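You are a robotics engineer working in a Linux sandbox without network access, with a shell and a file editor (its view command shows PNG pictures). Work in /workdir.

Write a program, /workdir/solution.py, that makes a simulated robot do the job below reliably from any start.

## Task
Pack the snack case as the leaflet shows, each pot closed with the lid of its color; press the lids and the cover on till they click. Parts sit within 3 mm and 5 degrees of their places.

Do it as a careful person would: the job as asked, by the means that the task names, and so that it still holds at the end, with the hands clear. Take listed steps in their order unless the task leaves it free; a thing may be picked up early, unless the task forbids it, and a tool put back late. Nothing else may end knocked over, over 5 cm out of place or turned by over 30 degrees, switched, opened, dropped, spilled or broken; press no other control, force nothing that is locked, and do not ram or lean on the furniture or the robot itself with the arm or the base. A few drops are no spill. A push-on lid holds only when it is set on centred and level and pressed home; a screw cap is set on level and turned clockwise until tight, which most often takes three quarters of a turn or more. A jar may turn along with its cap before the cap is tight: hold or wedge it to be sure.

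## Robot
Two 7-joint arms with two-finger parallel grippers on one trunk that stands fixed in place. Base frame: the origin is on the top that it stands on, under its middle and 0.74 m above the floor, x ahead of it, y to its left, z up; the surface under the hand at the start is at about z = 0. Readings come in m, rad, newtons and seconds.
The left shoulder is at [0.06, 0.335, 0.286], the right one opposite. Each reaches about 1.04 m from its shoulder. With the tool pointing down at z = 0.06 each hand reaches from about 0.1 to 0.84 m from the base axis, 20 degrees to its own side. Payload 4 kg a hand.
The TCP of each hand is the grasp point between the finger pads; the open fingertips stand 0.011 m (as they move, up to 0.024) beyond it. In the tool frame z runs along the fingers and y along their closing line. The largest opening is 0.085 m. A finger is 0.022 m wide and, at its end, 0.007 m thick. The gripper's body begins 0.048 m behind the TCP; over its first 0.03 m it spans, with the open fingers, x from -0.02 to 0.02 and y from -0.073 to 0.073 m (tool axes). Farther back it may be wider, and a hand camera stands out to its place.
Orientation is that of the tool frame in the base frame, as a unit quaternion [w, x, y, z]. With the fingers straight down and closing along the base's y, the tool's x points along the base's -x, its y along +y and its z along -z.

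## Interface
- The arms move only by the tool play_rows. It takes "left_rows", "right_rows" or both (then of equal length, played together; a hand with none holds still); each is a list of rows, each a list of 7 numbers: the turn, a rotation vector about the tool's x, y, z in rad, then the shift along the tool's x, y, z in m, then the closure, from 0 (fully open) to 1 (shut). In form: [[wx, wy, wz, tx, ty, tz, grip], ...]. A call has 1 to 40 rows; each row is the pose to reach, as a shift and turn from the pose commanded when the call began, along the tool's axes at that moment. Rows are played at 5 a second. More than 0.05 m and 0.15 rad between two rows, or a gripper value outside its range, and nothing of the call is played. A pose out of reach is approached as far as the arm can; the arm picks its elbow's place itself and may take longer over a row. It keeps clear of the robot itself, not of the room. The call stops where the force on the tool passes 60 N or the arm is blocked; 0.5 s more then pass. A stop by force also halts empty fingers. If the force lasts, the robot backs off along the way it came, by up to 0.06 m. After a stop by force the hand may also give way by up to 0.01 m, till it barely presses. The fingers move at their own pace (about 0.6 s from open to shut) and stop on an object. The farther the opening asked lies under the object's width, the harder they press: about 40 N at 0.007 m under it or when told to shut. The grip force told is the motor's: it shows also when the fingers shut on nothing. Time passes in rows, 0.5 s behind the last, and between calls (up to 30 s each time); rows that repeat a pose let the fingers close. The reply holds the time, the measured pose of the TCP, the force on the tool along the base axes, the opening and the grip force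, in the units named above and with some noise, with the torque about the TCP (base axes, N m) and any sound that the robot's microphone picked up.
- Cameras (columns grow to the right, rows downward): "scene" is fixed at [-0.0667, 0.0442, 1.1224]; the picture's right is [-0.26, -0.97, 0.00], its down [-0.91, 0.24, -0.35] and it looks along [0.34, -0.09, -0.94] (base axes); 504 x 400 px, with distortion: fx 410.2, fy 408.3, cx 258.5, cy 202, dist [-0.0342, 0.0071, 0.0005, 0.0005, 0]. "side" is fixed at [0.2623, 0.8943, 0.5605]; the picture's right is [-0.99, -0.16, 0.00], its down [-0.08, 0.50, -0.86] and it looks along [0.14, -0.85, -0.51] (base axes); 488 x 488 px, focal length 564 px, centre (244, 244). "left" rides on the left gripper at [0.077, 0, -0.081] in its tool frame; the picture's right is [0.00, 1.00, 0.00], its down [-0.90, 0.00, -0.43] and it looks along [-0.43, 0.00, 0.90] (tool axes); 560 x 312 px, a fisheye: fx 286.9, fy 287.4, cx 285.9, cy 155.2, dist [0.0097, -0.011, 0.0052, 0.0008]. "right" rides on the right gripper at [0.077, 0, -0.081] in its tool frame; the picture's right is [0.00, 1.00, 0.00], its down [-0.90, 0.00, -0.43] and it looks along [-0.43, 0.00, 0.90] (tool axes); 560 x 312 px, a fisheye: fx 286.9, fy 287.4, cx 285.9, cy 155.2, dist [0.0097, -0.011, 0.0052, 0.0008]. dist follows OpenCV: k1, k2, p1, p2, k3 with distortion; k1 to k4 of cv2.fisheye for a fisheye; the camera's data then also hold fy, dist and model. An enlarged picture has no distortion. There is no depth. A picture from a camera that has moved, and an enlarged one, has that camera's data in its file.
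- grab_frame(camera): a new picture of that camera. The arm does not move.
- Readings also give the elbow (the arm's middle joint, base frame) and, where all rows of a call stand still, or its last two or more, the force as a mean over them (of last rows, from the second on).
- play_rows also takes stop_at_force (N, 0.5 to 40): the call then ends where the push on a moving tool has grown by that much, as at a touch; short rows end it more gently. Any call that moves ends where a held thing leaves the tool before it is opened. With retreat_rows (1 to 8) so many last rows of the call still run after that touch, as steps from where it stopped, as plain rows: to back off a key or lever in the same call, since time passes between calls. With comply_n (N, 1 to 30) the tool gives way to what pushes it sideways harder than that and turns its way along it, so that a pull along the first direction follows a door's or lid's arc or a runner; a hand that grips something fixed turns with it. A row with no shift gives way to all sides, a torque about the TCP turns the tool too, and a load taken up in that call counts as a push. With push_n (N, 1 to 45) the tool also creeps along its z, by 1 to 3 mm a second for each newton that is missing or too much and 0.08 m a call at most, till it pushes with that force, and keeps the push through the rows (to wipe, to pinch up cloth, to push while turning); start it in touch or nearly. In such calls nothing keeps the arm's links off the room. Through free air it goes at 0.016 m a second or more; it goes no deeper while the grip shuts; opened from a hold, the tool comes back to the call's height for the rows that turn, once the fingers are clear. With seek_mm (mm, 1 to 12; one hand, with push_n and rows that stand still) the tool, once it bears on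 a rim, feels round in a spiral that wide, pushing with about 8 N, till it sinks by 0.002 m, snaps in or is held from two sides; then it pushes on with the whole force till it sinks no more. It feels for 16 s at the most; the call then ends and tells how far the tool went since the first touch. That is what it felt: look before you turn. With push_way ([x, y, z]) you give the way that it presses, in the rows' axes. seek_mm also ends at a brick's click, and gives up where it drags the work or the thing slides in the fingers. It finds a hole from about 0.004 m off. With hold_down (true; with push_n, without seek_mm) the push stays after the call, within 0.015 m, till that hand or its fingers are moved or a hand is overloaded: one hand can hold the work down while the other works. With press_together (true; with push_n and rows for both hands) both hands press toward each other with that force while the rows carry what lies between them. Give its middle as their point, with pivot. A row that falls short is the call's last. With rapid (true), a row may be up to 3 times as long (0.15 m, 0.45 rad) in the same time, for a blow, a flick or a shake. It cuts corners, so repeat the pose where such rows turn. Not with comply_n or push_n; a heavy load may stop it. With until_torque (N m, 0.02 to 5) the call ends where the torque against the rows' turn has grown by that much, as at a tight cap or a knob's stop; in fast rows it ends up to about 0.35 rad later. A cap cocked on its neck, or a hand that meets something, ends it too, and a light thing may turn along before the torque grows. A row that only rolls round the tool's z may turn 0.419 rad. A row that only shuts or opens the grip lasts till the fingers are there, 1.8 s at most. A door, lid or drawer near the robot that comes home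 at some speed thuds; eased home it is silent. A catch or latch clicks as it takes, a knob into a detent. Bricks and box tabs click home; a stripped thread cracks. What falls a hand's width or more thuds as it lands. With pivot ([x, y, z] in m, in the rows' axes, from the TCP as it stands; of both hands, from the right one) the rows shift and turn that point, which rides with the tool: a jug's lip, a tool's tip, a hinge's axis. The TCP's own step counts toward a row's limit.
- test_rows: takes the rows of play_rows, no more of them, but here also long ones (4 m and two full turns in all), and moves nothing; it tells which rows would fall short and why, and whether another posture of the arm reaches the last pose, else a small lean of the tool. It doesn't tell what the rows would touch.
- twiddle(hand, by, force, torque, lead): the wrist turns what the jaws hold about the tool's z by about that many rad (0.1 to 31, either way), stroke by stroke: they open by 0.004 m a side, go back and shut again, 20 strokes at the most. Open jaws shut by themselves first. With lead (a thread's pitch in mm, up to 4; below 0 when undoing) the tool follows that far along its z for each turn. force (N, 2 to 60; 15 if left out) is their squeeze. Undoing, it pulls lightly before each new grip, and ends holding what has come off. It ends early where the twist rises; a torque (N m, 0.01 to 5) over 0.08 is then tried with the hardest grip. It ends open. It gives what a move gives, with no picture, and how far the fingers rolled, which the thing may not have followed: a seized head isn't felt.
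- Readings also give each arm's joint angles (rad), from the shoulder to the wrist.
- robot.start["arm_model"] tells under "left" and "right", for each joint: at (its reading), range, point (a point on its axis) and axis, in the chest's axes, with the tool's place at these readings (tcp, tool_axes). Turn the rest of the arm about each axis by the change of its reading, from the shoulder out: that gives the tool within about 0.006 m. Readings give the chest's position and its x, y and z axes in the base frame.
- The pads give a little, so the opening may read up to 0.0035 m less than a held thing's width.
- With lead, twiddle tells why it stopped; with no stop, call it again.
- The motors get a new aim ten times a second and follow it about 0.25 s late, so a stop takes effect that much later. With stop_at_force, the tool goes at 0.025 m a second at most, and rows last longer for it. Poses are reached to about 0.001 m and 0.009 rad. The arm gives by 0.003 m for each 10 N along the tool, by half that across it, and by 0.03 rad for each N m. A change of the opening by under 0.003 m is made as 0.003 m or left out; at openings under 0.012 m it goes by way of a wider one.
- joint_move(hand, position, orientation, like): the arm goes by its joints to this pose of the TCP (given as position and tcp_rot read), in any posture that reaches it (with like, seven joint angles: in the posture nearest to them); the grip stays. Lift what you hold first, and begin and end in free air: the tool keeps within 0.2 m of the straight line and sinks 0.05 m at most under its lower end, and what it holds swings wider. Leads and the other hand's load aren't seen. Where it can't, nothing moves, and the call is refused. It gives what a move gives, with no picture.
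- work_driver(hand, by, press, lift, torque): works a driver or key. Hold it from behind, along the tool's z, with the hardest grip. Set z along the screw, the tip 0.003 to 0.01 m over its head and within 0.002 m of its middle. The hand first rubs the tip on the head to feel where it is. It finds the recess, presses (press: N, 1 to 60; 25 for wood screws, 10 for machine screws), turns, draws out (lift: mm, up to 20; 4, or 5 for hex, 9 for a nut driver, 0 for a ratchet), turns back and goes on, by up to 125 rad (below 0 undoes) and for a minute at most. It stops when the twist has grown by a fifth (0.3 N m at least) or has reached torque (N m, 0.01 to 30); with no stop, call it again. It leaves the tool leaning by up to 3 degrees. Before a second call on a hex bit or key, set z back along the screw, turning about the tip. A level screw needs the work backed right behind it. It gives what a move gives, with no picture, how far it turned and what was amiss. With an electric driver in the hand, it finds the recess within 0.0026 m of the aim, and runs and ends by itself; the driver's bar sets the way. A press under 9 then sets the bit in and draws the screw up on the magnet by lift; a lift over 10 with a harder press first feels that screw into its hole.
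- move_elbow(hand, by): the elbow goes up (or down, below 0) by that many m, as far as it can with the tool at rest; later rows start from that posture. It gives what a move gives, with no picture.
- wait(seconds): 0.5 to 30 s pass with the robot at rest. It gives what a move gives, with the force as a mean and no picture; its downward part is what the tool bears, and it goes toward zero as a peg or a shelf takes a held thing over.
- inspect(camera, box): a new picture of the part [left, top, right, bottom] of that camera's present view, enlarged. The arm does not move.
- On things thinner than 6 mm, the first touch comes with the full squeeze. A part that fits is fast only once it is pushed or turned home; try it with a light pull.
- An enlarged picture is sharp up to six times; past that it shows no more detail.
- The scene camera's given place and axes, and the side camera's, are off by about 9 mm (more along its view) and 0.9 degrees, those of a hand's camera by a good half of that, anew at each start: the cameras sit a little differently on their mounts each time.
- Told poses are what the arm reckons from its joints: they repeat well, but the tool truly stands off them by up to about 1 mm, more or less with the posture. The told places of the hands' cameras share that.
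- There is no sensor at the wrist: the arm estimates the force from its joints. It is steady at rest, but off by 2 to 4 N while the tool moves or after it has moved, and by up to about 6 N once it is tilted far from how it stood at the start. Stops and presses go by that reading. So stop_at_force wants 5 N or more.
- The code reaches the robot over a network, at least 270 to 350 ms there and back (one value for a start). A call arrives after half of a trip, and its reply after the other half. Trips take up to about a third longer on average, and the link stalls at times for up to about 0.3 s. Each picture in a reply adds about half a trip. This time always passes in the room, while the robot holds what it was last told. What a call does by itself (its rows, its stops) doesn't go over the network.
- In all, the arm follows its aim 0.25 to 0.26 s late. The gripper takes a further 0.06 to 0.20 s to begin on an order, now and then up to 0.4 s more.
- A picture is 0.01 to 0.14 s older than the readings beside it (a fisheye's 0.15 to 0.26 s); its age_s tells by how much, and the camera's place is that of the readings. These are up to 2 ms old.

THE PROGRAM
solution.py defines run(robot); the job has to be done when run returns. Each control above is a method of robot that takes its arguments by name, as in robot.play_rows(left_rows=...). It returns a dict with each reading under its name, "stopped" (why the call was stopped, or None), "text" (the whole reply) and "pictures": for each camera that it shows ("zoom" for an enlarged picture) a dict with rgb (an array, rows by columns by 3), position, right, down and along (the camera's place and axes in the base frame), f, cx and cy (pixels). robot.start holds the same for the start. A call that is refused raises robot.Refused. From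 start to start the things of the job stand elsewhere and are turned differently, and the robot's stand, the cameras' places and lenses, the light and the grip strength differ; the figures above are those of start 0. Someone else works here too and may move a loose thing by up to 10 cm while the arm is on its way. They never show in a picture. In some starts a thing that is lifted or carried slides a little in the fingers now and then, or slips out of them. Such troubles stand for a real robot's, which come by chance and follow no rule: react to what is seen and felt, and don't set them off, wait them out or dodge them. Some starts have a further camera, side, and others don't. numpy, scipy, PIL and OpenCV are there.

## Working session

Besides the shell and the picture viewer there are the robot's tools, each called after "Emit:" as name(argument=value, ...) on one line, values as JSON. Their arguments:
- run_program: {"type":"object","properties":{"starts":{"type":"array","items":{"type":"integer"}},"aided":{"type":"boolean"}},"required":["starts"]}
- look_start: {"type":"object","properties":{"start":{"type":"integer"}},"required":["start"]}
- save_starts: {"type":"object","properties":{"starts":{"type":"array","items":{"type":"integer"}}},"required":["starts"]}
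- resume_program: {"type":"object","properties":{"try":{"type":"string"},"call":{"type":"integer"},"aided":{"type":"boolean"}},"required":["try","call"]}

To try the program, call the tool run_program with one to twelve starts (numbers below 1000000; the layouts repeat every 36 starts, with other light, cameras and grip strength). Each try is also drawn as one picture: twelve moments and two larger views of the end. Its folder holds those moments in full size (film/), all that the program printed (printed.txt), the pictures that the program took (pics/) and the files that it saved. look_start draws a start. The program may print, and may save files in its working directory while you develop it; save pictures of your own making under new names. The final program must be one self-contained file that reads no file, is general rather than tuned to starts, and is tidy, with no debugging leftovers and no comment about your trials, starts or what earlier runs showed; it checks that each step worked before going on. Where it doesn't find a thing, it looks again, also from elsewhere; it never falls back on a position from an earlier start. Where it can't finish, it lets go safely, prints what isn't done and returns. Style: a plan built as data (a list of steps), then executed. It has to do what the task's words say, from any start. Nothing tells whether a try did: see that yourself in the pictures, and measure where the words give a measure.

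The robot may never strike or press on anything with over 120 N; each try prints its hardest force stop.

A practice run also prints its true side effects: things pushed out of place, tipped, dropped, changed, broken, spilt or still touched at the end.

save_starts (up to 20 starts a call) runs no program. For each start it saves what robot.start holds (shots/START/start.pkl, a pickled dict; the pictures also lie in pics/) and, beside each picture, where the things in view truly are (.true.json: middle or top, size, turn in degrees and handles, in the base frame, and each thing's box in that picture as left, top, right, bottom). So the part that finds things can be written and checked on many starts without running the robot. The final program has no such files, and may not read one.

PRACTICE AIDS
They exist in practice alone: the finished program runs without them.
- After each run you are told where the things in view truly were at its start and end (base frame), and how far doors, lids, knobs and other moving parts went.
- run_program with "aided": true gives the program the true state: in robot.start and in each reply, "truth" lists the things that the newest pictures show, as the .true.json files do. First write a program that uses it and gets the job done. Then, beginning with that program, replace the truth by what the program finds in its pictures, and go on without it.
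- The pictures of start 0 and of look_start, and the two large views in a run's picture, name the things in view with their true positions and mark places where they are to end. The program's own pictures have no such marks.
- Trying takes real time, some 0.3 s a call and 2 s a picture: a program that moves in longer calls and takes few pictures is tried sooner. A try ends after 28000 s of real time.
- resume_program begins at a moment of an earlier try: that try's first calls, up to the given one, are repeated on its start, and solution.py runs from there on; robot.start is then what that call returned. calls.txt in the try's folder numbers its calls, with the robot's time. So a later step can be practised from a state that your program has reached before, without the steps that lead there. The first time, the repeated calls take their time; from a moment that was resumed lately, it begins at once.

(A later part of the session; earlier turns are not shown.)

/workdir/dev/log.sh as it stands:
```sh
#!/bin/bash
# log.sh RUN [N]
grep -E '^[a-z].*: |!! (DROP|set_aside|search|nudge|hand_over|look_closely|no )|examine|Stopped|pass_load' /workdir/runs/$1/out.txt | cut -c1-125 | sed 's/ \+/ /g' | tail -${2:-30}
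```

Emit:
run_program(starts=[100,101,102,103,104,105,106,107,108,109,110,111], aided=true)

```text
start 100: the program ran to its end; ended at 801 s after 437 calls; force stops 0; side effects: none; picture: runs/033_start100/film.png
truly, at the start (base frame, m): snack case middle [0.303, -0.139, 0.028], turned -89.0 degrees; long divider middle [0.245, -0.459, 0.03], turned -86.0 degrees; short divider middle [0.205, -0.462, 0.03], turned -86.0 degrees; short divider middle [0.165, -0.465, 0.03], turned -86.0 degrees; red dip pot middle [0.295, 0.155, 0.023], turned -90.0 degrees; yellow dip pot middle [0.208, 0.141, 0.023], turned -175.0 degrees; blue dip pot middle [0.295, 0.24, 0.023], turned -90.0 degrees; raisin box middle [0.441, -0.207, 0.011], turned -96.0 degrees; mini cracker pack middle [0.204, 0.349, 0.015], turned -118.0 degrees; oat bite pack middle [0.085, 0.114, 0.01], turned 159.0 degrees; red dip pot lid middle [0.21, 0.24, 0.011], turned 90.0 degrees; yellow dip pot lid middle [0.376, 0.266, 0.011], turned 94.0 degrees; blue dip pot lid middle [0.135, -0.105, 0.006], turned 138.0 degrees; snack case cover middle [0.353, -0.451, 0.02], turned -86.0 degrees; leaflet middle [0.592, -0.127, 0.133], turned -91.0 degrees; white tray middle [0.29, -0.455, 0.012], turned -86.0 degrees
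truly, at the end (base frame, m): snack case middle [0.303, -0.139, 0.028], turned -89.0 degrees; long divider middle [0.303, -0.139, 0.027], turned 91.0 degrees; short divider middle [0.304, -0.179, 0.027], turned 1.0 degrees; short divider middle [0.302, -0.099, 0.027], turned 1.0 degrees; red dip pot middle [0.341, -0.057, 0.024], turned -119.0 degrees; yellow dip pot middle [0.262, -0.14, 0.024], turned -38.0 degrees; blue dip pot middle [0.346, -0.219, 0.024], turned -119.0 degrees; raisin box middle [0.26, -0.059, 0.017], turned -89.0 degrees; mini cracker pack middle [0.343, -0.138, 0.021], turned -88.0 degrees; oat bite pack middle [0.263, -0.221, 0.016], turned -88.0 degrees; red dip pot lid middle [0.341, -0.057, 0.041], turned -89.0 degrees; yellow dip pot lid middle [0.262, -0.14, 0.041], turned 51.0 degrees; blue dip pot lid middle [0.346, -0.219, 0.041], turned -176.0 degrees; snack case cover middle [0.303, -0.139, 0.063], turned -88.0 degrees; white tray middle [0.29, -0.455, 0.012], turned -86.0 degrees
 real 1072

start 101: the program ran to its end; ended at 775 s after 445 calls; force stops 0; side effects: none; picture: runs/033_start101/film.png
truly, at the start (base frame, m): snack case middle [0.355, -0.09, 0.028], turned -90.0 degrees; long divider middle [0.305, -0.38, 0.03], turned -88.0 degrees; short divider middle [0.265, -0.381, 0.03], turned -88.0 degrees; short divider middle [0.225, -0.383, 0.03], turned -88.0 degrees; red dip pot middle [0.348, 0.198, 0.023], turned -89.0 degrees; yellow dip pot middle [0.488, -0.008, 0.018], turned 66.0 degrees; blue dip pot middle [0.302, 0.107, 0.023], turned -172.0 degrees; raisin box middle [0.376, 0.103, 0.016], turned 16.0 degrees; mini cracker pack middle [0.285, 0.429, 0.015], turned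 -114.0 degrees; oat bite pack middle [0.484, 0.407, 0.01], turned -15.0 degrees; red dip pot lid middle [0.282, 0.208, 0.011], turned -86.0 degrees; yellow dip pot lid middle [0.074, 0.159, 0.006], turned 118.0 degrees; blue dip pot lid middle [0.201, -0.087, 0.006], turned -164.0 degrees; snack case cover middle [0.414, -0.375, 0.02], turned -88.0 degrees; leaflet middle [0.635, -0.09, 0.133], turned -90.0 degrees; white tray middle [0.348, 0.198, 0.006], turned -89.0 degrees
truly, at the end (base frame, m): snack case middle [0.355, -0.09, 0.028], turned -90.0 degrees; long divider middle [0.356, -0.09, 0.027], turned -90.0 degrees; short divider middle [0.355, -0.13, 0.027], turned 180.0 degrees; short divider middle [0.356, -0.05, 0.027], turned -180.0 degrees; red dip pot middle [0.396, -0.009, 0.024], turned -59.0 degrees; yellow dip pot middle [0.316, -0.09, 0.024], turned -129.0 degrees; blue dip pot middle [0.396, -0.17, 0.024], turned -173.0 degrees; raisin box middle [0.315, -0.01, 0.017], turned -91.0 degrees; mini cracker pack middle [0.396, -0.091, 0.021], turned -90.0 degrees; oat bite pack middle [0.315, -0.171, 0.016], turned -90.0 degrees; red dip pot lid middle [0.396, -0.009, 0.041], turned 49.0 degrees; yellow dip pot lid middle [0.316, -0.09, 0.041], turned 162.0 degrees; blue dip pot lid middle [0.396, -0.17, 0.041], turned -180.0 degrees; snack case cover middle [0.355, -0.09, 0.063], turned -90.0 degrees; white tray middle [0.35, -0.378, 0.012], turned -88.0 degrees
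 real 1059

start 102: the program ran to its end; ended at 786 s after 430 calls; force stops 0; side effects: none; picture: runs/033_start102/film.png
truly, at the start (base frame, m): snack case middle [0.369, -0.086, 0.028], turned -84.0 degrees; long divider middle [0.301, -0.39, 0.03], turned -89.0 degrees; short divider middle [0.261, -0.391, 0.03], turned -89.0 degrees; short divider middle [0.221, -0.391, 0.03], turned -89.0 degrees; red dip pot middle [0.345, 0.205, 0.023], turned -90.0 degrees; yellow dip pot middle [0.06, 0.189, 0.018], turned 22.0 degrees; blue dip pot middle [0.251, 0.401, 0.018], turned 99.0 degrees; raisin box middle [0.505, 0.044, 0.011], turned -91.0 degrees; mini cracker pack middle [0.44, 0.164, 0.02], turned 132.0 degrees; oat bite pack middle [0.577, 0.27, 0.01], turned 113.0 degrees; red dip pot lid middle [0.377, 0.44, 0.006], turned -27.0 degrees; yellow dip pot lid middle [0.372, 0.298, 0.011], turned -52.0 degrees; blue dip pot lid middle [0.215, -0.066, 0.006], turned 113.0 degrees; snack case cover middle [0.41, -0.389, 0.02], turned -89.0 degrees; leaflet middle [0.636, -0.051, 0.133], turned -90.0 degrees; white tray middle [0.345, 0.205, 0.006], turned -90.0 degrees
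truly, at the end (base frame, m): snack case middle [0.371, -0.086, 0.028], turned -84.0 degrees; long divider middle [0.371, -0.086, 0.027], turned -84.0 degrees; short divider middle [0.367, -0.046, 0.027], turned -174.0 degrees; short divider middle [0.375, -0.126, 0.027], turned 6.0 degrees; red dip pot middle [0.404, -0.001, 0.024], turned -53.0 degrees; yellow dip pot middle [0.331, -0.09, 0.024], turned 133.0 degrees; blue dip pot middle [0.419, -0.162, 0.024], turned -14.0 degrees; raisin box middle [0.322, -0.01, 0.017], turned -85.0 degrees; mini cracker pack middle [0.413, -0.082, 0.021], turned -84.0 degrees; oat bite pack middle [0.337, -0.171, 0.016], turned -84.0 degrees; red dip pot lid middle [0.404, -0.001, 0.041], turned -67.0 degrees; yellow dip pot lid middle [0.331, -0.09, 0.041], turned 179.0 degrees; blue dip pot lid middle [0.419, -0.162, 0.041], turned -17.0 degrees; snack case cover middle [0.371, -0.086, 0.063], turned -84.0 degrees; white tray middle [0.346, -0.39, 0.012], turned -89.0 degrees
 real 1017

start 103: the program ran to its end; ended at 796 s after 447 calls; force stops 0; side effects: none; picture: runs/033_start103/film.png
truly, at the start (base frame, m): snack case middle [0.295, -0.044, 0.028], turned -90.0 degrees; long divider middle [0.247, -0.351, 0.03], turned -88.0 degrees; short divider middle [0.207, -0.352, 0.03], turned -88.0 degrees; short divider middle [0.167, -0.354, 0.03], turned -88.0 degrees; red dip pot middle [0.295, 0.255, 0.023], turned -90.0 degrees; yellow dip pot middle [0.394, 0.259, 0.023], turned -49.0 degrees; blue dip pot middle [0.283, 0.335, 0.023], turned -145.0 degrees; raisin box middle [0.442, 0.038, 0.011], turned -56.0 degrees; mini cracker pack middle [0.51, 0.293, 0.015], turned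 -132.0 degrees; oat bite pack middle [0.039, 0.109, 0.01], turned 107.0 degrees; red dip pot lid middle [0.36, 0.483, 0.006], turned -97.0 degrees; yellow dip pot lid middle [0.139, -0.102, 0.006], turned 128.0 degrees; blue dip pot lid middle [0.155, 0.002, 0.006], turned 54.0 degrees; snack case cover middle [0.356, -0.346, 0.02], turned -88.0 degrees; leaflet middle [0.585, -0.04, 0.133], turned -90.0 degrees; white tray middle [0.292, -0.349, 0.012], turned -88.0 degrees
truly, at the end (base frame, m): snack case middle [0.294, -0.044, 0.028], turned -90.0 degrees; long divider middle [0.294, -0.044, 0.027], turned -90.0 degrees; short divider middle [0.293, -0.004, 0.027], turned 0.0 degrees; short divider middle [0.294, -0.084, 0.027], turned 0.0 degrees; red dip pot middle [0.333, 0.036, 0.024], turned -45.0 degrees; yellow dip pot middle [0.253, -0.043, 0.024], turned -79.0 degrees; blue dip pot middle [0.333, -0.124, 0.024], turned 140.0 degrees; raisin box middle [0.254, 0.036, 0.017], turned -90.0 degrees; mini cracker pack middle [0.335, -0.045, 0.021], turned -91.0 degrees; oat bite pack middle [0.252, -0.124, 0.016], turned -89.0 degrees; red dip pot lid middle [0.333, 0.036, 0.041], turned -142.0 degrees; yellow dip pot lid middle [0.253, -0.043, 0.041], turned 84.0 degrees; blue dip pot lid middle [0.333, -0.124, 0.041], turned 54.0 degrees; snack case cover middle [0.294, -0.044, 0.063], turned -90.0 degrees; white tray middle [0.292, -0.349, 0.012], turned -88.0 degrees
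 real 1036

start 104: the program ran to its end; ended at 1069 s after 555 calls; force stops 0; side effects: none; picture: runs/033_start104/film.png
truly, at the start (base frame, m): snack case middle [0.328, -0.096, 0.028], turned -91.0 degrees; long divider middle [0.305, -0.403, 0.03], turned -95.0 degrees; short divider middle [0.265, -0.399, 0.03], turned -95.0 degrees; short divider middle [0.225, -0.396, 0.03], turned -95.0 degrees; red dip pot middle [0.345, 0.205, 0.023], turned -90.0 degrees; yellow dip pot middle [0.345, 0.12, 0.023], turned -90.0 degrees; blue dip pot middle [0.096, 0.033, 0.018], turned -167.0 degrees; raisin box middle [0.504, 0.062, 0.011], turned -97.0 degrees; mini cracker pack middle [0.356, 0.407, 0.015], turned -33.0 degrees; oat bite pack middle [0.271, 0.118, 0.015], turned 137.0 degrees; red dip pot lid middle [0.567, 0.183, 0.006], turned -44.0 degrees; yellow dip pot lid middle [0.418, 0.105, 0.011], turned -136.0 degrees; blue dip pot lid middle [0.079, 0.226, 0.006], turned -78.0 degrees; snack case cover middle [0.413, -0.412, 0.02], turned -95.0 degrees; leaflet middle [0.635, -0.09, 0.133], turned -90.0 degrees; white tray middle [0.345, 0.205, 0.006], turned -90.0 degrees
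truly, at the end (base frame, m): snack case middle [0.328, -0.097, 0.028], turned -91.0 degrees; long divider middle [0.327, -0.097, 0.027], turned 88.0 degrees; short divider middle [0.326, -0.137, 0.027], turned 178.0 degrees; short divider middle [0.328, -0.057, 0.027], turned 179.0 degrees; red dip pot middle [0.37, -0.017, 0.024], turned -61.0 degrees; yellow dip pot middle [0.286, -0.096, 0.024], turned -105.0 degrees; blue dip pot middle [0.365, -0.179, 0.024], turned -64.0 degrees; raisin box middle [0.289, -0.015, 0.017], turned -92.0 degrees; mini cracker pack middle [0.368, -0.098, 0.021], turned -92.0 degrees; oat bite pack middle [0.284, -0.176, 0.016], turned -92.0 degrees; red dip pot lid middle [0.37, -0.017, 0.041], turned -166.0 degrees; yellow dip pot lid middle [0.286, -0.096, 0.041], turned -1.0 degrees; blue dip pot lid middle [0.365, -0.179, 0.041], turned -4.0 degrees; snack case cover middle [0.328, -0.097, 0.063], turned -92.0 degrees; white tray middle [0.35, -0.406, 0.012], turned -95.0 degrees
 real 1374

start 105: the program ran to its end; ended at 746 s after 408 calls; force stops 0; side effects: none; picture: runs/033_start105/film.png
truly, at the start (base frame, m): snack case middle [0.309, -0.037, 0.028], turned -92.0 degrees; long divider middle [0.25, -0.343, 0.03], turned -85.0 degrees; short divider middle [0.21, -0.346, 0.03], turned -85.0 degrees; short divider middle [0.17, -0.35, 0.03], turned -85.0 degrees; red dip pot middle [0.295, 0.255, 0.023], turned -90.0 degrees; yellow dip pot middle [0.295, 0.17, 0.023], turned -90.0 degrees; blue dip pot middle [0.199, 0.173, 0.023], turned 50.0 degrees; raisin box middle [0.041, 0.133, 0.011], turned -106.0 degrees; mini cracker pack middle [0.231, 0.258, 0.02], turned -174.0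 degrees; oat bite pack middle [0.376, 0.174, 0.015], turned 23.0 degrees; red dip pot lid middle [0.314, 0.352, 0.011], turned -161.0 degrees; yellow dip pot lid middle [0.164, 0.042, 0.006], turned 96.0 degrees; blue dip pot lid middle [0.134, -0.045, 0.006], turned 75.0 degrees; snack case cover middle [0.358, -0.333, 0.02], turned -85.0 degrees; leaflet middle [0.585, -0.037, 0.133], turned -89.0 degrees; white tray middle [0.295, 0.255, 0.006], turned -90.0 degrees
truly, at the end (base frame, m): snack case middle [0.309, -0.037, 0.028], turned -92.0 degrees; long divider middle [0.309, -0.037, 0.027], turned -92.0 degrees; short divider middle [0.31, 0.003, 0.027], turned -3.0 degrees; short divider middle [0.306, -0.077, 0.027], turned -3.0 degrees; red dip pot middle [0.352, 0.04, 0.024], turned -63.0 degrees; yellow dip pot middle [0.268, -0.036, 0.024], turned 12.0 degrees; blue dip pot middle [0.346, -0.119, 0.024], turned 2.0 degrees; raisin box middle [0.272, 0.044, 0.017], turned -93.0 degrees; mini cracker pack middle [0.349, -0.04, 0.021], turned -92.0 degrees; oat bite pack middle [0.265, -0.116, 0.016], turned -92.0 degrees; red dip pot lid middle [0.352, 0.04, 0.041], turned 77.0 degrees; yellow dip pot lid middle [0.268, -0.036, 0.041], turned -131.0 degrees; blue dip pot lid middle [0.346, -0.119, 0.041], turned 103.0 degrees; snack case cover middle [0.309, -0.037, 0.063], turned -92.0 degrees; white tray middle [0.294, -0.339, 0.012], turned -85.0 degrees
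 real 981

start 106: the program ran to its end; ended at 779 s after 428 calls; force stops 0; side effects: none; picture: runs/033_start106/film.png
truly, at the start (base frame, m): snack case middle [0.372, 0.117, 0.028], turned -96.0 degrees; long divider middle [0.299, -0.208, 0.03], turned -83.0 degrees; short divider middle [0.259, -0.212, 0.03], turned -83.0 degrees; short divider middle [0.219, -0.217, 0.03], turned -83.0 degrees; red dip pot middle [0.345, 0.405, 0.023], turned -90.0 degrees; yellow dip pot middle [0.532, 0.576, 0.018], turned 158.0 degrees; blue dip pot middle [0.421, 0.37, 0.023], turned -115.0 degrees; raisin box middle [0.228, 0.373, 0.016], turned 90.0 degrees; mini cracker pack middle [0.314, 0.302, 0.02], turned 79.0 degrees; oat bite pack middle [0.388, 0.295, 0.015], turned -154.0 degrees; red dip pot lid middle [0.265, 0.616, 0.006], turned 47.0 degrees; yellow dip pot lid middle [0.144, 0.454, 0.006], turned 91.0 degrees; blue dip pot lid middle [0.148, 0.243, 0.006], turned 177.0 degrees; snack case cover middle [0.407, -0.195, 0.02], turned -83.0 degrees; leaflet middle [0.639, 0.124, 0.133], turned -92.0 degrees; white tray middle [0.345, 0.405, 0.006], turned -90.0 degrees
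truly, at the end (base frame, m): snack case middle [0.373, 0.117, 0.028], turned -96.0 degrees; long divider middle [0.372, 0.117, 0.027], turned -96.0 degrees; short divider middle [0.369, 0.078, 0.027], turned -6.0 degrees; short divider middle [0.377, 0.157, 0.027], turned -6.0 degrees; red dip pot middle [0.421, 0.193, 0.024], turned 53.0 degrees; yellow dip pot middle [0.332, 0.121, 0.024], turned 107.0 degrees; blue dip pot middle [0.403, 0.031, 0.024], turned 119.0 degrees; raisin box middle [0.341, 0.201, 0.017], turned -96.0 degrees; mini cracker pack middle [0.415, 0.113, 0.021], turned -96.0 degrees; oat bite pack middle [0.323, 0.041, 0.016], turned -96.0 degrees; red dip pot lid middle [0.421, 0.193, 0.041], turned -4.0 degrees; yellow dip pot lid middle [0.332, 0.121, 0.041], turned 70.0 degrees; blue dip pot lid middle [0.403, 0.031, 0.041], turned -144.0 degrees; snack case cover middle [0.373, 0.117, 0.063], turned -96.0 degrees; white tray middle [0.345, 0.405, 0.006], turned -90.0 degrees; white tray middle [0.344, -0.202, 0.012], turned -83.0 degrees
 real 1041

start 107: the program ran to its end; ended at 902 s after 499 calls; force stops 0; side effects: none; picture: runs/033_start107/film.png
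truly, at the start (base frame, m): snack case middle [0.355, -0.09, 0.028], turned -90.0 degrees; long divider middle [0.317, -0.375, 0.03], turned -91.0 degrees; short divider middle [0.277, -0.374, 0.03], turned -91.0 degrees; short divider middle [0.237, -0.374, 0.03], turned -91.0 degrees; red dip pot middle [0.36, 0.219, 0.023], turned -94.0 degrees; yellow dip pot middle [0.355, 0.134, 0.023], turned -94.0 degrees; blue dip pot middle [0.159, 0.158, 0.018], turned 133.0 degrees; raisin box middle [0.358, 0.288, 0.016], turned -89.0 degrees; mini cracker pack middle [0.444, 0.266, 0.02], turned -171.0 degrees; oat bite pack middle [0.493, -0.014, 0.01], turned 24.0 degrees; red dip pot lid middle [0.04, 0.149, 0.006], turned -142.0 degrees; yellow dip pot lid middle [0.278, 0.148, 0.011], turned 173.0 degrees; blue dip pot lid middle [0.202, -0.072, 0.006], turned 109.0 degrees; snack case cover middle [0.426, -0.376, 0.02], turned -91.0 degrees; leaflet middle [0.644, -0.114, 0.133], turned -89.0 degrees; white tray middle [0.36, 0.219, 0.006], turned -94.0 degrees
truly, at the end (base frame, m): snack case middle [0.355, -0.09, 0.028], turned -90.0 degrees; long divider middle [0.355, -0.09, 0.027], turned -90.0 degrees; short divider middle [0.356, -0.05, 0.027], turned 180.0 degrees; short divider middle [0.355, -0.13, 0.027], turned 0.0 degrees; red dip pot middle [0.396, -0.012, 0.024], turned -124.0 degrees; yellow dip pot middle [0.316, -0.091, 0.024], turned -49.0 degrees; blue dip pot middle [0.395, -0.171, 0.024], turned 103.0 degrees; raisin box middle [0.315, -0.01, 0.017], turned -91.0 degrees; mini cracker pack middle [0.396, -0.091, 0.021], turned -90.0 degrees; oat bite pack middle [0.313, -0.172, 0.016], turned -90.0 degrees; red dip pot lid middle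 [0.396, -0.012, 0.041], turned -6.0 degrees; yellow dip pot lid middle [0.316, -0.091, 0.041], turned 96.0 degrees; blue dip pot lid middle [0.395, -0.171, 0.041], turned 154.0 degrees; snack case cover middle [0.355, -0.09, 0.063], turned -90.0 degrees; white tray middle [0.361, -0.375, 0.012], turned -91.0 degrees
 real 1222

start 108: the program ran to its end; ended at 881 s after 490 calls; force stops 0; side effects: none; picture: runs/033_start108/film.png
truly, at the start (base frame, m): snack case middle [0.359, -0.089, 0.028], turned -87.0 degrees; long divider middle [0.296, -0.387, 0.03], turned -86.0 degrees; short divider middle [0.256, -0.389, 0.03], turned -86.0 degrees; short divider middle [0.216, -0.392, 0.03], turned -86.0 degrees; red dip pot middle [0.348, 0.2, 0.023], turned -90.0 degrees; yellow dip pot middle [0.265, 0.115, 0.023], turned -123.0 degrees; blue dip pot middle [0.421, 0.276, 0.023], turned -159.0 degrees; raisin box middle [0.159, 0.181, 0.011], turned -122.0 degrees; mini cracker pack middle [0.372, 0.428, 0.015], turned 18.0 degrees; oat bite pack middle [0.539, 0.4, 0.01], turned 108.0 degrees; red dip pot lid middle [0.28, 0.305, 0.011], turned 81.0 degrees; yellow dip pot lid middle [0.453, 0.2, 0.011], turned -13.0 degrees; blue dip pot lid middle [0.215, -0.169, 0.006], turned 79.0 degrees; snack case cover middle [0.404, -0.38, 0.02], turned -86.0 degrees; leaflet middle [0.635, -0.09, 0.133], turned -90.0 degrees; white tray middle [0.348, 0.2, 0.006], turned -90.0 degrees
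truly, at the end (base frame, m): snack case middle [0.359, -0.089, 0.028], turned -87.0 degrees; long divider middle [0.359, -0.088, 0.027], turned -87.0 degrees; short divider middle [0.357, -0.048, 0.027], turned 3.0 degrees; short divider middle [0.361, -0.129, 0.027], turned -177.0 degrees; red dip pot middle [0.395, -0.007, 0.024], turned -71.0 degrees; yellow dip pot middle [0.318, -0.091, 0.024], turned -106.0 degrees; blue dip pot middle [0.404, -0.167, 0.024], turned 113.0 degrees; raisin box middle [0.314, -0.01, 0.017], turned -87.0 degrees; mini cracker pack middle [0.4, -0.087, 0.021], turned -87.0 degrees; oat bite pack middle [0.323, -0.171, 0.016], turned -87.0 degrees; red dip pot lid middle [0.395, -0.007, 0.041], turned 39.0 degrees; yellow dip pot lid middle [0.318, -0.091, 0.041], turned 126.0 degrees; blue dip pot lid middle [0.404, -0.167, 0.041], turned 127.0 degrees; snack case cover middle [0.359, -0.089, 0.063], turned -87.0 degrees; white tray middle [0.341, -0.384, 0.012], turned -86.0 degrees
 real 1146

start 109: the program ran to its end; ended at 2904 s after 983 calls; force stops 0; side effects: case crackers broken; picture: runs/033_start109/film.png
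truly, at the start (base frame, m): snack case middle [0.361, -0.099, 0.028], turned -92.0 degrees; long divider middle [0.297, -0.404, 0.03], turned -90.0 degrees; short divider middle [0.257, -0.404, 0.03], turned -90.0 degrees; short divider middle [0.217, -0.403, 0.03], turned -90.0 degrees; red dip pot middle [0.36, 0.223, 0.023], turned -89.0 degrees; yellow dip pot middle [0.361, 0.138, 0.023], turned -89.0 degrees; blue dip pot middle [0.321, 0.299, 0.023], turned -6.0 degrees; raisin box middle [0.448, 0.194, 0.016], turned -113.0 degrees; mini cracker pack middle [0.45, 0.28, 0.02], turned 148.0 degrees; oat bite pack middle [0.171, 0.111, 0.01], turned 52.0 degrees; red dip pot lid middle [0.218, 0.032, 0.006], turned 152.0 degrees; yellow dip pot lid middle [0.269, 0.155, 0.011], turned 109.0 degrees; blue dip pot lid middle [0.225, -0.157, 0.006], turned -70.0 degrees; snack case cover middle [0.406, -0.404, 0.02], turned -90.0 degrees; leaflet middle [0.637, -0.084, 0.133], turned -88.0 degrees; white tray middle [0.36, 0.223, 0.006], turned -89.0 degrees
truly, at the end (base frame, m): snack case middle [0.356, -0.1, 0.028], turned -94.0 degrees; long divider middle [0.356, -0.099, 0.027], turned -94.0 degrees; short divider middle [0.358, -0.06, 0.027], turned -4.0 degrees; short divider middle [0.353, -0.14, 0.027], turned -4.0 degrees; red dip pot middle [0.401, -0.022, 0.024], turned 11.0 degrees; yellow dip pot middle [0.315, -0.096, 0.024], turned 162.0 degrees; blue dip pot middle [0.394, -0.184, 0.024], turned -61.0 degrees; raisin box middle [0.448, 0.194, 0.016], turned -113.0 degrees; mini cracker pack middle [0.414, 0.053, 0.015], turned 131.0 degrees; oat bite pack middle [0.308, -0.177, 0.016], turned -95.0 degrees; red dip pot lid middle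 [0.401, -0.022, 0.041], turned -46.0 degrees; yellow dip pot lid middle [0.315, -0.096, 0.041], turned 75.0 degrees; blue dip pot lid middle [0.394, -0.184, 0.041], turned 70.0 degrees; snack case cover middle [0.406, -0.404, 0.02], turned -90.0 degrees; white tray middle [0.342, -0.404, 0.012], turned -90.0 degrees
Stopped: the cracker pack would not go into its place.
 real 3721

start 110: the program ran to its end; ended at 819 s after 469 calls; force stops 0; side effects: none; picture: runs/033_start110/film.png
truly, at the start (base frame, m): snack case middle [0.355, -0.04, 0.028], turned -90.0 degrees; long divider middle [0.295, -0.346, 0.03], turned -96.0 degrees; short divider middle [0.255, -0.342, 0.03], turned -96.0 degrees; short divider middle [0.215, -0.338, 0.03], turned -96.0 degrees; red dip pot middle [0.331, 0.251, 0.023], turned -91.0 degrees; yellow dip pot middle [0.213, -0.019, 0.018], turned -82.0 degrees; blue dip pot middle [0.376, 0.333, 0.023], turned -132.0 degrees; raisin box middle [0.496, 0.022, 0.011], turned 81.0 degrees; mini cracker pack middle [0.503, 0.338, 0.015], turned -62.0 degrees; oat bite pack middle [0.603, 0.43, 0.01], turned -32.0 degrees; red dip pot lid middle [0.166, 0.271, 0.006], turned 122.0 degrees; yellow dip pot lid middle [0.41, 0.242, 0.011], turned 158.0 degrees; blue dip pot lid middle [0.22, 0.141, 0.011], turned 131.0 degrees; snack case cover middle [0.403, -0.357, 0.02], turned -96.0 degrees; leaflet middle [0.64, -0.062, 0.133], turned -89.0 degrees; white tray middle [0.331, 0.251, 0.006], turned -91.0 degrees
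truly, at the end (base frame, m): snack case middle [0.355, -0.04, 0.028], turned -90.0 degrees; long divider middle [0.356, -0.04, 0.027], turned -90.0 degrees; short divider middle [0.356, 0.0, 0.027], turned 0.0 degrees; short divider middle [0.356, -0.079, 0.027], turned 0.0 degrees; red dip pot middle [0.395, 0.04, 0.024], turned -45.0 degrees; yellow dip pot middle [0.315, -0.04, 0.024], turned -112.0 degrees; blue dip pot middle [0.395, -0.12, 0.024], turned -41.0 degrees; raisin box middle [0.315, 0.041, 0.017], turned -90.0 degrees; mini cracker pack middle [0.394, -0.04, 0.021], turned -90.0 degrees; oat bite pack middle [0.314, -0.121, 0.016], turned -90.0 degrees; red dip pot lid middle [0.395, 0.04, 0.041], turned 153.0 degrees; yellow dip pot lid middle [0.315, -0.04, 0.041], turned -112.0 degrees; blue dip pot lid middle [0.395, -0.12, 0.041], turned -18.0 degrees; snack case cover middle [0.355, -0.04, 0.063], turned -90.0 degrees; white tray middle [0.34, -0.35, 0.012], turned -96.0 degrees
 real 1070

start 111: the program ran to its end; ended at 2206 s after 905 calls; force stops 0; side effects: case crackers broken; picture: runs/033_start111/film.png
truly, at the start (base frame, m): snack case middle [0.355, -0.04, 0.028], turned -90.0 degrees; long divider middle [0.303, -0.33, 0.03], turned -87.0 degrees; short divider middle [0.263, -0.332, 0.03], turned -87.0 degrees; short divider middle [0.223, -0.334, 0.03], turned -87.0 degrees; red dip pot middle [0.365, 0.25, 0.023], turned -88.0 degrees; yellow dip pot middle [0.102, 0.139, 0.018], turned 2.0 degrees; blue dip pot middle [0.362, 0.335, 0.023], turned -88.0 degrees; raisin box middle [0.48, 0.206, 0.016], turned 101.0 degrees; mini cracker pack middle [0.23, -0.004, 0.015], turned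 96.0 degrees; oat bite pack middle [0.483, 0.438, 0.01], turned 158.0 degrees; red dip pot lid middle [0.337, 0.438, 0.006], turned 22.0 degrees; yellow dip pot lid middle [0.254, 0.356, 0.011], turned -136.0 degrees; blue dip pot lid middle [0.335, 0.174, 0.011], turned 127.0 degrees; snack case cover middle [0.411, -0.323, 0.02], turned -87.0 degrees; leaflet middle [0.641, -0.079, 0.133], turned -91.0 degrees; white tray middle [0.365, 0.25, 0.006], turned -88.0 degrees
truly, at the end (base frame, m): snack case middle [0.355, -0.04, 0.028], turned -90.0 degrees; long divider middle [0.356, -0.04, 0.027], turned -90.0 degrees; short divider middle [0.356, 0.0, 0.027], turned 0.0 degrees; short divider middle [0.356, -0.08, 0.027], turned 0.0 degrees; red dip pot middle [0.396, 0.042, 0.024], turned -58.0 degrees; yellow dip pot middle [0.315, -0.04, 0.024], turned 167.0 degrees; blue dip pot middle [0.394, -0.12, 0.024], turned 108.0 degrees; raisin box middle [0.48, 0.206, 0.016], turned 101.0 degrees; mini cracker pack middle [0.406, -0.529, 0.015], turned -60.0 degrees; oat bite pack middle [0.314, -0.12, 0.016], turned -90.0 degrees; red dip pot lid middle [0.396, 0.042, 0.041], turned -8.0 degrees; yellow dip pot lid middle [0.315, -0.04, 0.041], turned -121.0 degrees; blue dip pot lid middle [0.394, -0.12, 0.041], turned 112.0 degrees; snack case cover middle [0.411, -0.323, 0.02], turned -87.0 degrees; white tray middle [0.347, -0.327, 0.012], turned -87.0 degrees
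Stopped: the cracker pack would not go into its place.
 real 2781
```

```bash
cd /workdir/dev; export OMP_NUM_THREADS=1; for r in 109 111; do echo == $r; ./log.sh 033_start$r 100 | head -32; done; for r in 100 101 102 103 104 105 106 107 108 110; do echo == $r; ./log.sh 033_start$r 10; done; python fin.py '033_*' | cut -c1-200
```

```text
== 109
cracker pack: the cracker pack is not where it was
 [330] examine !! cracker pack True [0.458 0.294 0.014] !!e(0.3,0.9,-5.4,-0.3) tilt 88/0 
[337] 673s !! hand_over left tilt 1.57
[337] 673s !! set_aside
 [351] examine !! cracker pack True [0.386 0.288 0.014] !!e(-0.5,0.4,-6.0,0.3) tilt 91/0 
cracker pack: the cracker pack is not where it was
 [369] examine !! cracker pack False 
[369] 746s !! search cracker pack
 [381] examine !! cracker pack True [0.415 0.274 0.012] !!e(0.9,1.6,-8.1,-67.6) tilt 91/0 
[388] 822s !! hand_over left tilt 1.57
 [401] pass_load True widths 0.0419 0.0387 pa19/122
[403] 858s !! set_aside
 [422] examine !! cracker pack True [0.338 0.186 0.013] !!e(-1.2,-3.2,-6.7,-1.0) tilt 89/90 
[432] 948s !! hand_over right tilt 1.57
[432] 948s !! set_aside
 [449] examine !! cracker pack False 
[449] 986s !! search cracker pack
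 [461] examine !! cracker pack False 
 [482] examine !! cracker pack False 
 [506] examine !! cracker pack False 
 [515] examine !! cracker pack False 
 [527] examine !! cracker pack False 
 [557] examine !! cracker pack False 
 [575] examine !! cracker pack False 
 [587] examine !! cracker pack False 
cracker pack: the cracker pack is nowhere to be seen
 [605] examine !! cracker pack False 
[605] 1549s !! search cracker pack
 [617] examine !! cracker pack False 
 [650] examine !! cracker pack False 
 [668] examine !! cracker pack False 
 [677] examine !! cracker pack False 
== 111
cracker pack: the cracker pack is not where it was
 [353] examine !! cracker pack True [ 0.234 -0.003 0. ] !!e(3.9,1.3,0.0,-0.3) tilt 0/0 
[363] 647s !! set_aside
 [378] examine !! cracker pack True [0.371 0.198 0.005] !!e(-0.3,3.2,0.0,0.1) tilt 0/0 
cracker pack: the cracker pack is not where it was
 [395] examine !! cracker pack True [0.372 0.183 0.012] !!e(-0.4,-1.8,-7.3,0.4) tilt 88/0 
[405] 763s !! hand_over right tilt 1.57
[405] 763s !! set_aside
 [422] examine !! cracker pack True [0.366 0.205 0.013] !!e(-0.3,0.0,-6.8,-1.0) tilt 89/0 
[432] 830s !! hand_over right tilt 1.57
[432] 830s !! set_aside
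 [449] examine !! cracker pack True [0.37 0.203 0.014] !!e(0.4,-0.9,-6.6,2.0) tilt 93/0 
[459] 898s !! hand_over right tilt 1.57
[459] 898s !! set_aside
 [476] examine !! cracker pack True [0.367 0.205 0.013] !!e(-1.0,-0.3,-7.0,-0.1) tilt 89/0 
[486] 966s !! hand_over right tilt 1.58
 [498] pass_load False widths 0.0428 0.054 pa27/140
 [512] pass_load False widths 0.0424 0.0543 pa26/130
 [526] pass_load False widths 0.0428 0.0536 pa32/156
 [540] pass_load False widths 0.0428 0.0536 pa28/123
 [554] pass_load False widths 0.0424 0.054 pa25/156
 [568] pass_load False widths 0.0428 0.0543 pa21/136
[570] 1154s !! set_aside
 [586] examine !! cracker pack True [ 0.41 -0.526 0.028] !!e(6.4,2.5,-1.8,0.8) tilt 179/0 
cracker pack: it has shifted
[597] 1232s !! hand_over right tilt 0.02
 [609] pass_load False widths 0.0424 0.0536 pa30/154
 [623] pass_load False widths 0.0424 0.0543 pa29/151
 [637] pass_load False widths 0.0424 0.0536 pa27/162
 [651] pass_load False widths 0.0424 0.054 pa26/168
 [665] pass_load False widths 0.0424 0.0543 pa25/161
[667] 1412s !! set_aside
== 100
[53] 105s !! search long divider
[56] 111s !! search second short divider
 [140] has_settled !! no 1.2 48.8 
== 101
[51] 90s !! search long divider
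 [336] has_settled !! no 2.5 0.1 !!e(-2.9,0.2,-0.0,0.7) tilt 0/0 pa27/43 pa38/57
== 102
[51] 93s !! search raisin box
== 103
[51] 92s !! search second short divider
[54] 101s !! search red lid
blue pot: it has slipped out
 [165] examine !! blue pot True [0.284 0.338 0.005] e(0.4,0.5,0.0,0.0) tilt 0/0 
== 104
first short divider: it has slipped out
 [102] examine !! first short divider True [ 0.225 -0.396 0.009] e(-0.9,0.3,0.0,0.4) tilt 0/1 
yellow pot: the left arm was held up on its way
 [212] examine !! yellow pot True [0.32 0.065 0.012] e(0.1,0.5,-0.8,0.0) tilt 41/42 
[219] 468s !! set_aside
yellow pot: the left arm was held up on its way
 [231] examine !! yellow pot True [0.452 0.432 0. ] e(-0.2,0.1,0.0,0.0) tilt 0/0 
cover: it has slipped out
 [506] examine !! cover True [ 0.412 -0.411 0.005] e(-0.1,0.9,0.0,0.3) tilt 0/0 
== 105
[51] 96s !! search second short divider
== 106
[51] 90s !! search blue lid
[54] 104s !! search red lid
 [249] has_settled !! no 3.3 2.0 !!e(-3.1,-2.5,-2.5,0.0) tilt 0/1 li19/87 li18/85
== 107
 [268] has_settled !! no 3.8 2.0 !!e(-5.0,-2.3,-3.5,0.0) tilt 0/5 li14/86 li26/83
== 108
[51] 93s !! search long divider
[54] 98s !! search second short divider
[57] 104s !! search oat bite pack
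 [86] has_settled !! no 0.7 5.9 
cracker pack: the left arm was held up on its way
 [368] examine !! cracker pack True [0.477 0.1 0.009] e(0.1,0.1,-1.4,-0.5) tilt 13/14 
[375] 692s !! set_aside
 [389] examine !! cracker pack True [0.4 0.161 0.005] e(-0.3,0.5,0.0,0.1) tilt 0/0 
== 110
[51] 87s !! search blue lid
blue pot: the blue pot is not where it was
 [173] examine !! blue pot True [0.422 0.302 0.005] e(-1.2,0.2,-0.0,0.0) tilt 0/0 
033_start100  1.2 0.7 1.3 L L L 1.4 0.5 1.2 0.0
033_start101  0.7 1.4 0.8 L L L 0.7 1.2 0.6 0.0
033_start102  0.6 0.3 1.5 L L L 2.4 1.8 0.5 0.0
033_start103  1.5 1.2 1.5 L L L 1.6 1.2 0.6 0.0
033_start104  2.2 1.6 0.4 L L L 2.3 0.5 0.9 0.0
033_start105  0.6 0.7 1.9 L L L 0.8 1.6 1.0 0.0
033_start106  2.5 0.9 0.6 L L L 1.4 1.8 0.3 0.0
033_start107  0.7 1.7 2.5 L L L 2.3 1.2 0.6 0.0
033_start108  0.5 0.7 0.4 L L L 0.4 0.7 0.9 0.0
033_start109  3.4 1.4 1.1 L L L 2.1 -- -- --
033_start110  0.6 0.4 0.6 L L L 0.8 1.4 0.7 0.0
033_start111  1.5 0.4 1.7 L L L 0.7 -- -- --
mean [ 0.1 -0.2] sd [0.7, 0.98]
```

```bash
cd /workdir; ls; ls dev; wc -l src/*; cat dev/build.sh; cat dev/log.sh; ls -d */ | head; ls tries | tail -30
```

```text
__pycache__
dev
pics
runs
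shots
solution.py
src
start0
a.py
aid1.py
aid2.py
build.sh
cache.py
cal.pkl
calls.py
col.py
data.py
dr.py
drop.py
dump.py
e.py
e1.py
e2.py
e3.py
e4.py
e5.py
ed.py
ex.py
fall.py
fin.py
grip.py
hist.py
hook.py
k1.py
l1.py
lay.py
leaf.py
log.sh
m2.py
mk.sh
mk2.sh
mlib.py
mont.py
pics.py
press.py
q1.py
q2.py
r1.py
r2.py
r3.py
rp.py
s1.py
s2.py
s3.py
s4.py
s5.py
s6.py
show.sh
slides.py
sq.py
st.py
sv.py
t_plan.py
truth.py
tw.py
v2.py
v3.py
v4.py
v5.py
v6.py
v7.py
v8.py
v9.py
view
vt.py
x1.py
x2.py
   185 src/a_base.py
   623 src/b_vision.py
   373 src/c_arm.py
   202 src/d_grasp.py
   282 src/e_scene.py
   519 src/f_job.py
  2184 total
#!/bin/bash
# build.sh dev|drop|final
cd /workdir; F="src/a_base.py src/b_vision.py src/c_arm.py src/d_grasp.py src/e_scene.py src/f_job.py"
case "$1" in final) cat $F;; drop) cat $F dev/tw.py dev/hook.py dev/drop.py;; *) cat $F dev/tw.py dev/hook.py;; esac > solution.py
python3 -m py_compile solution.py && wc -l solution.py
#!/bin/bash
# log.sh RUN [N]
grep -E '^[a-z].*: |!! (DROP|set_aside|search|nudge|hand_over|look_closely|no )|examine|Stopped|pass_load' /workdir/runs/$1/out.txt | cut -c1-125 | sed 's/ \+/ /g' | tail -${2:-30}
__pycache__/
dev/
pics/
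runs/
shots/
src/
start0/ls: cannot access 'tries': No such file or directory
```

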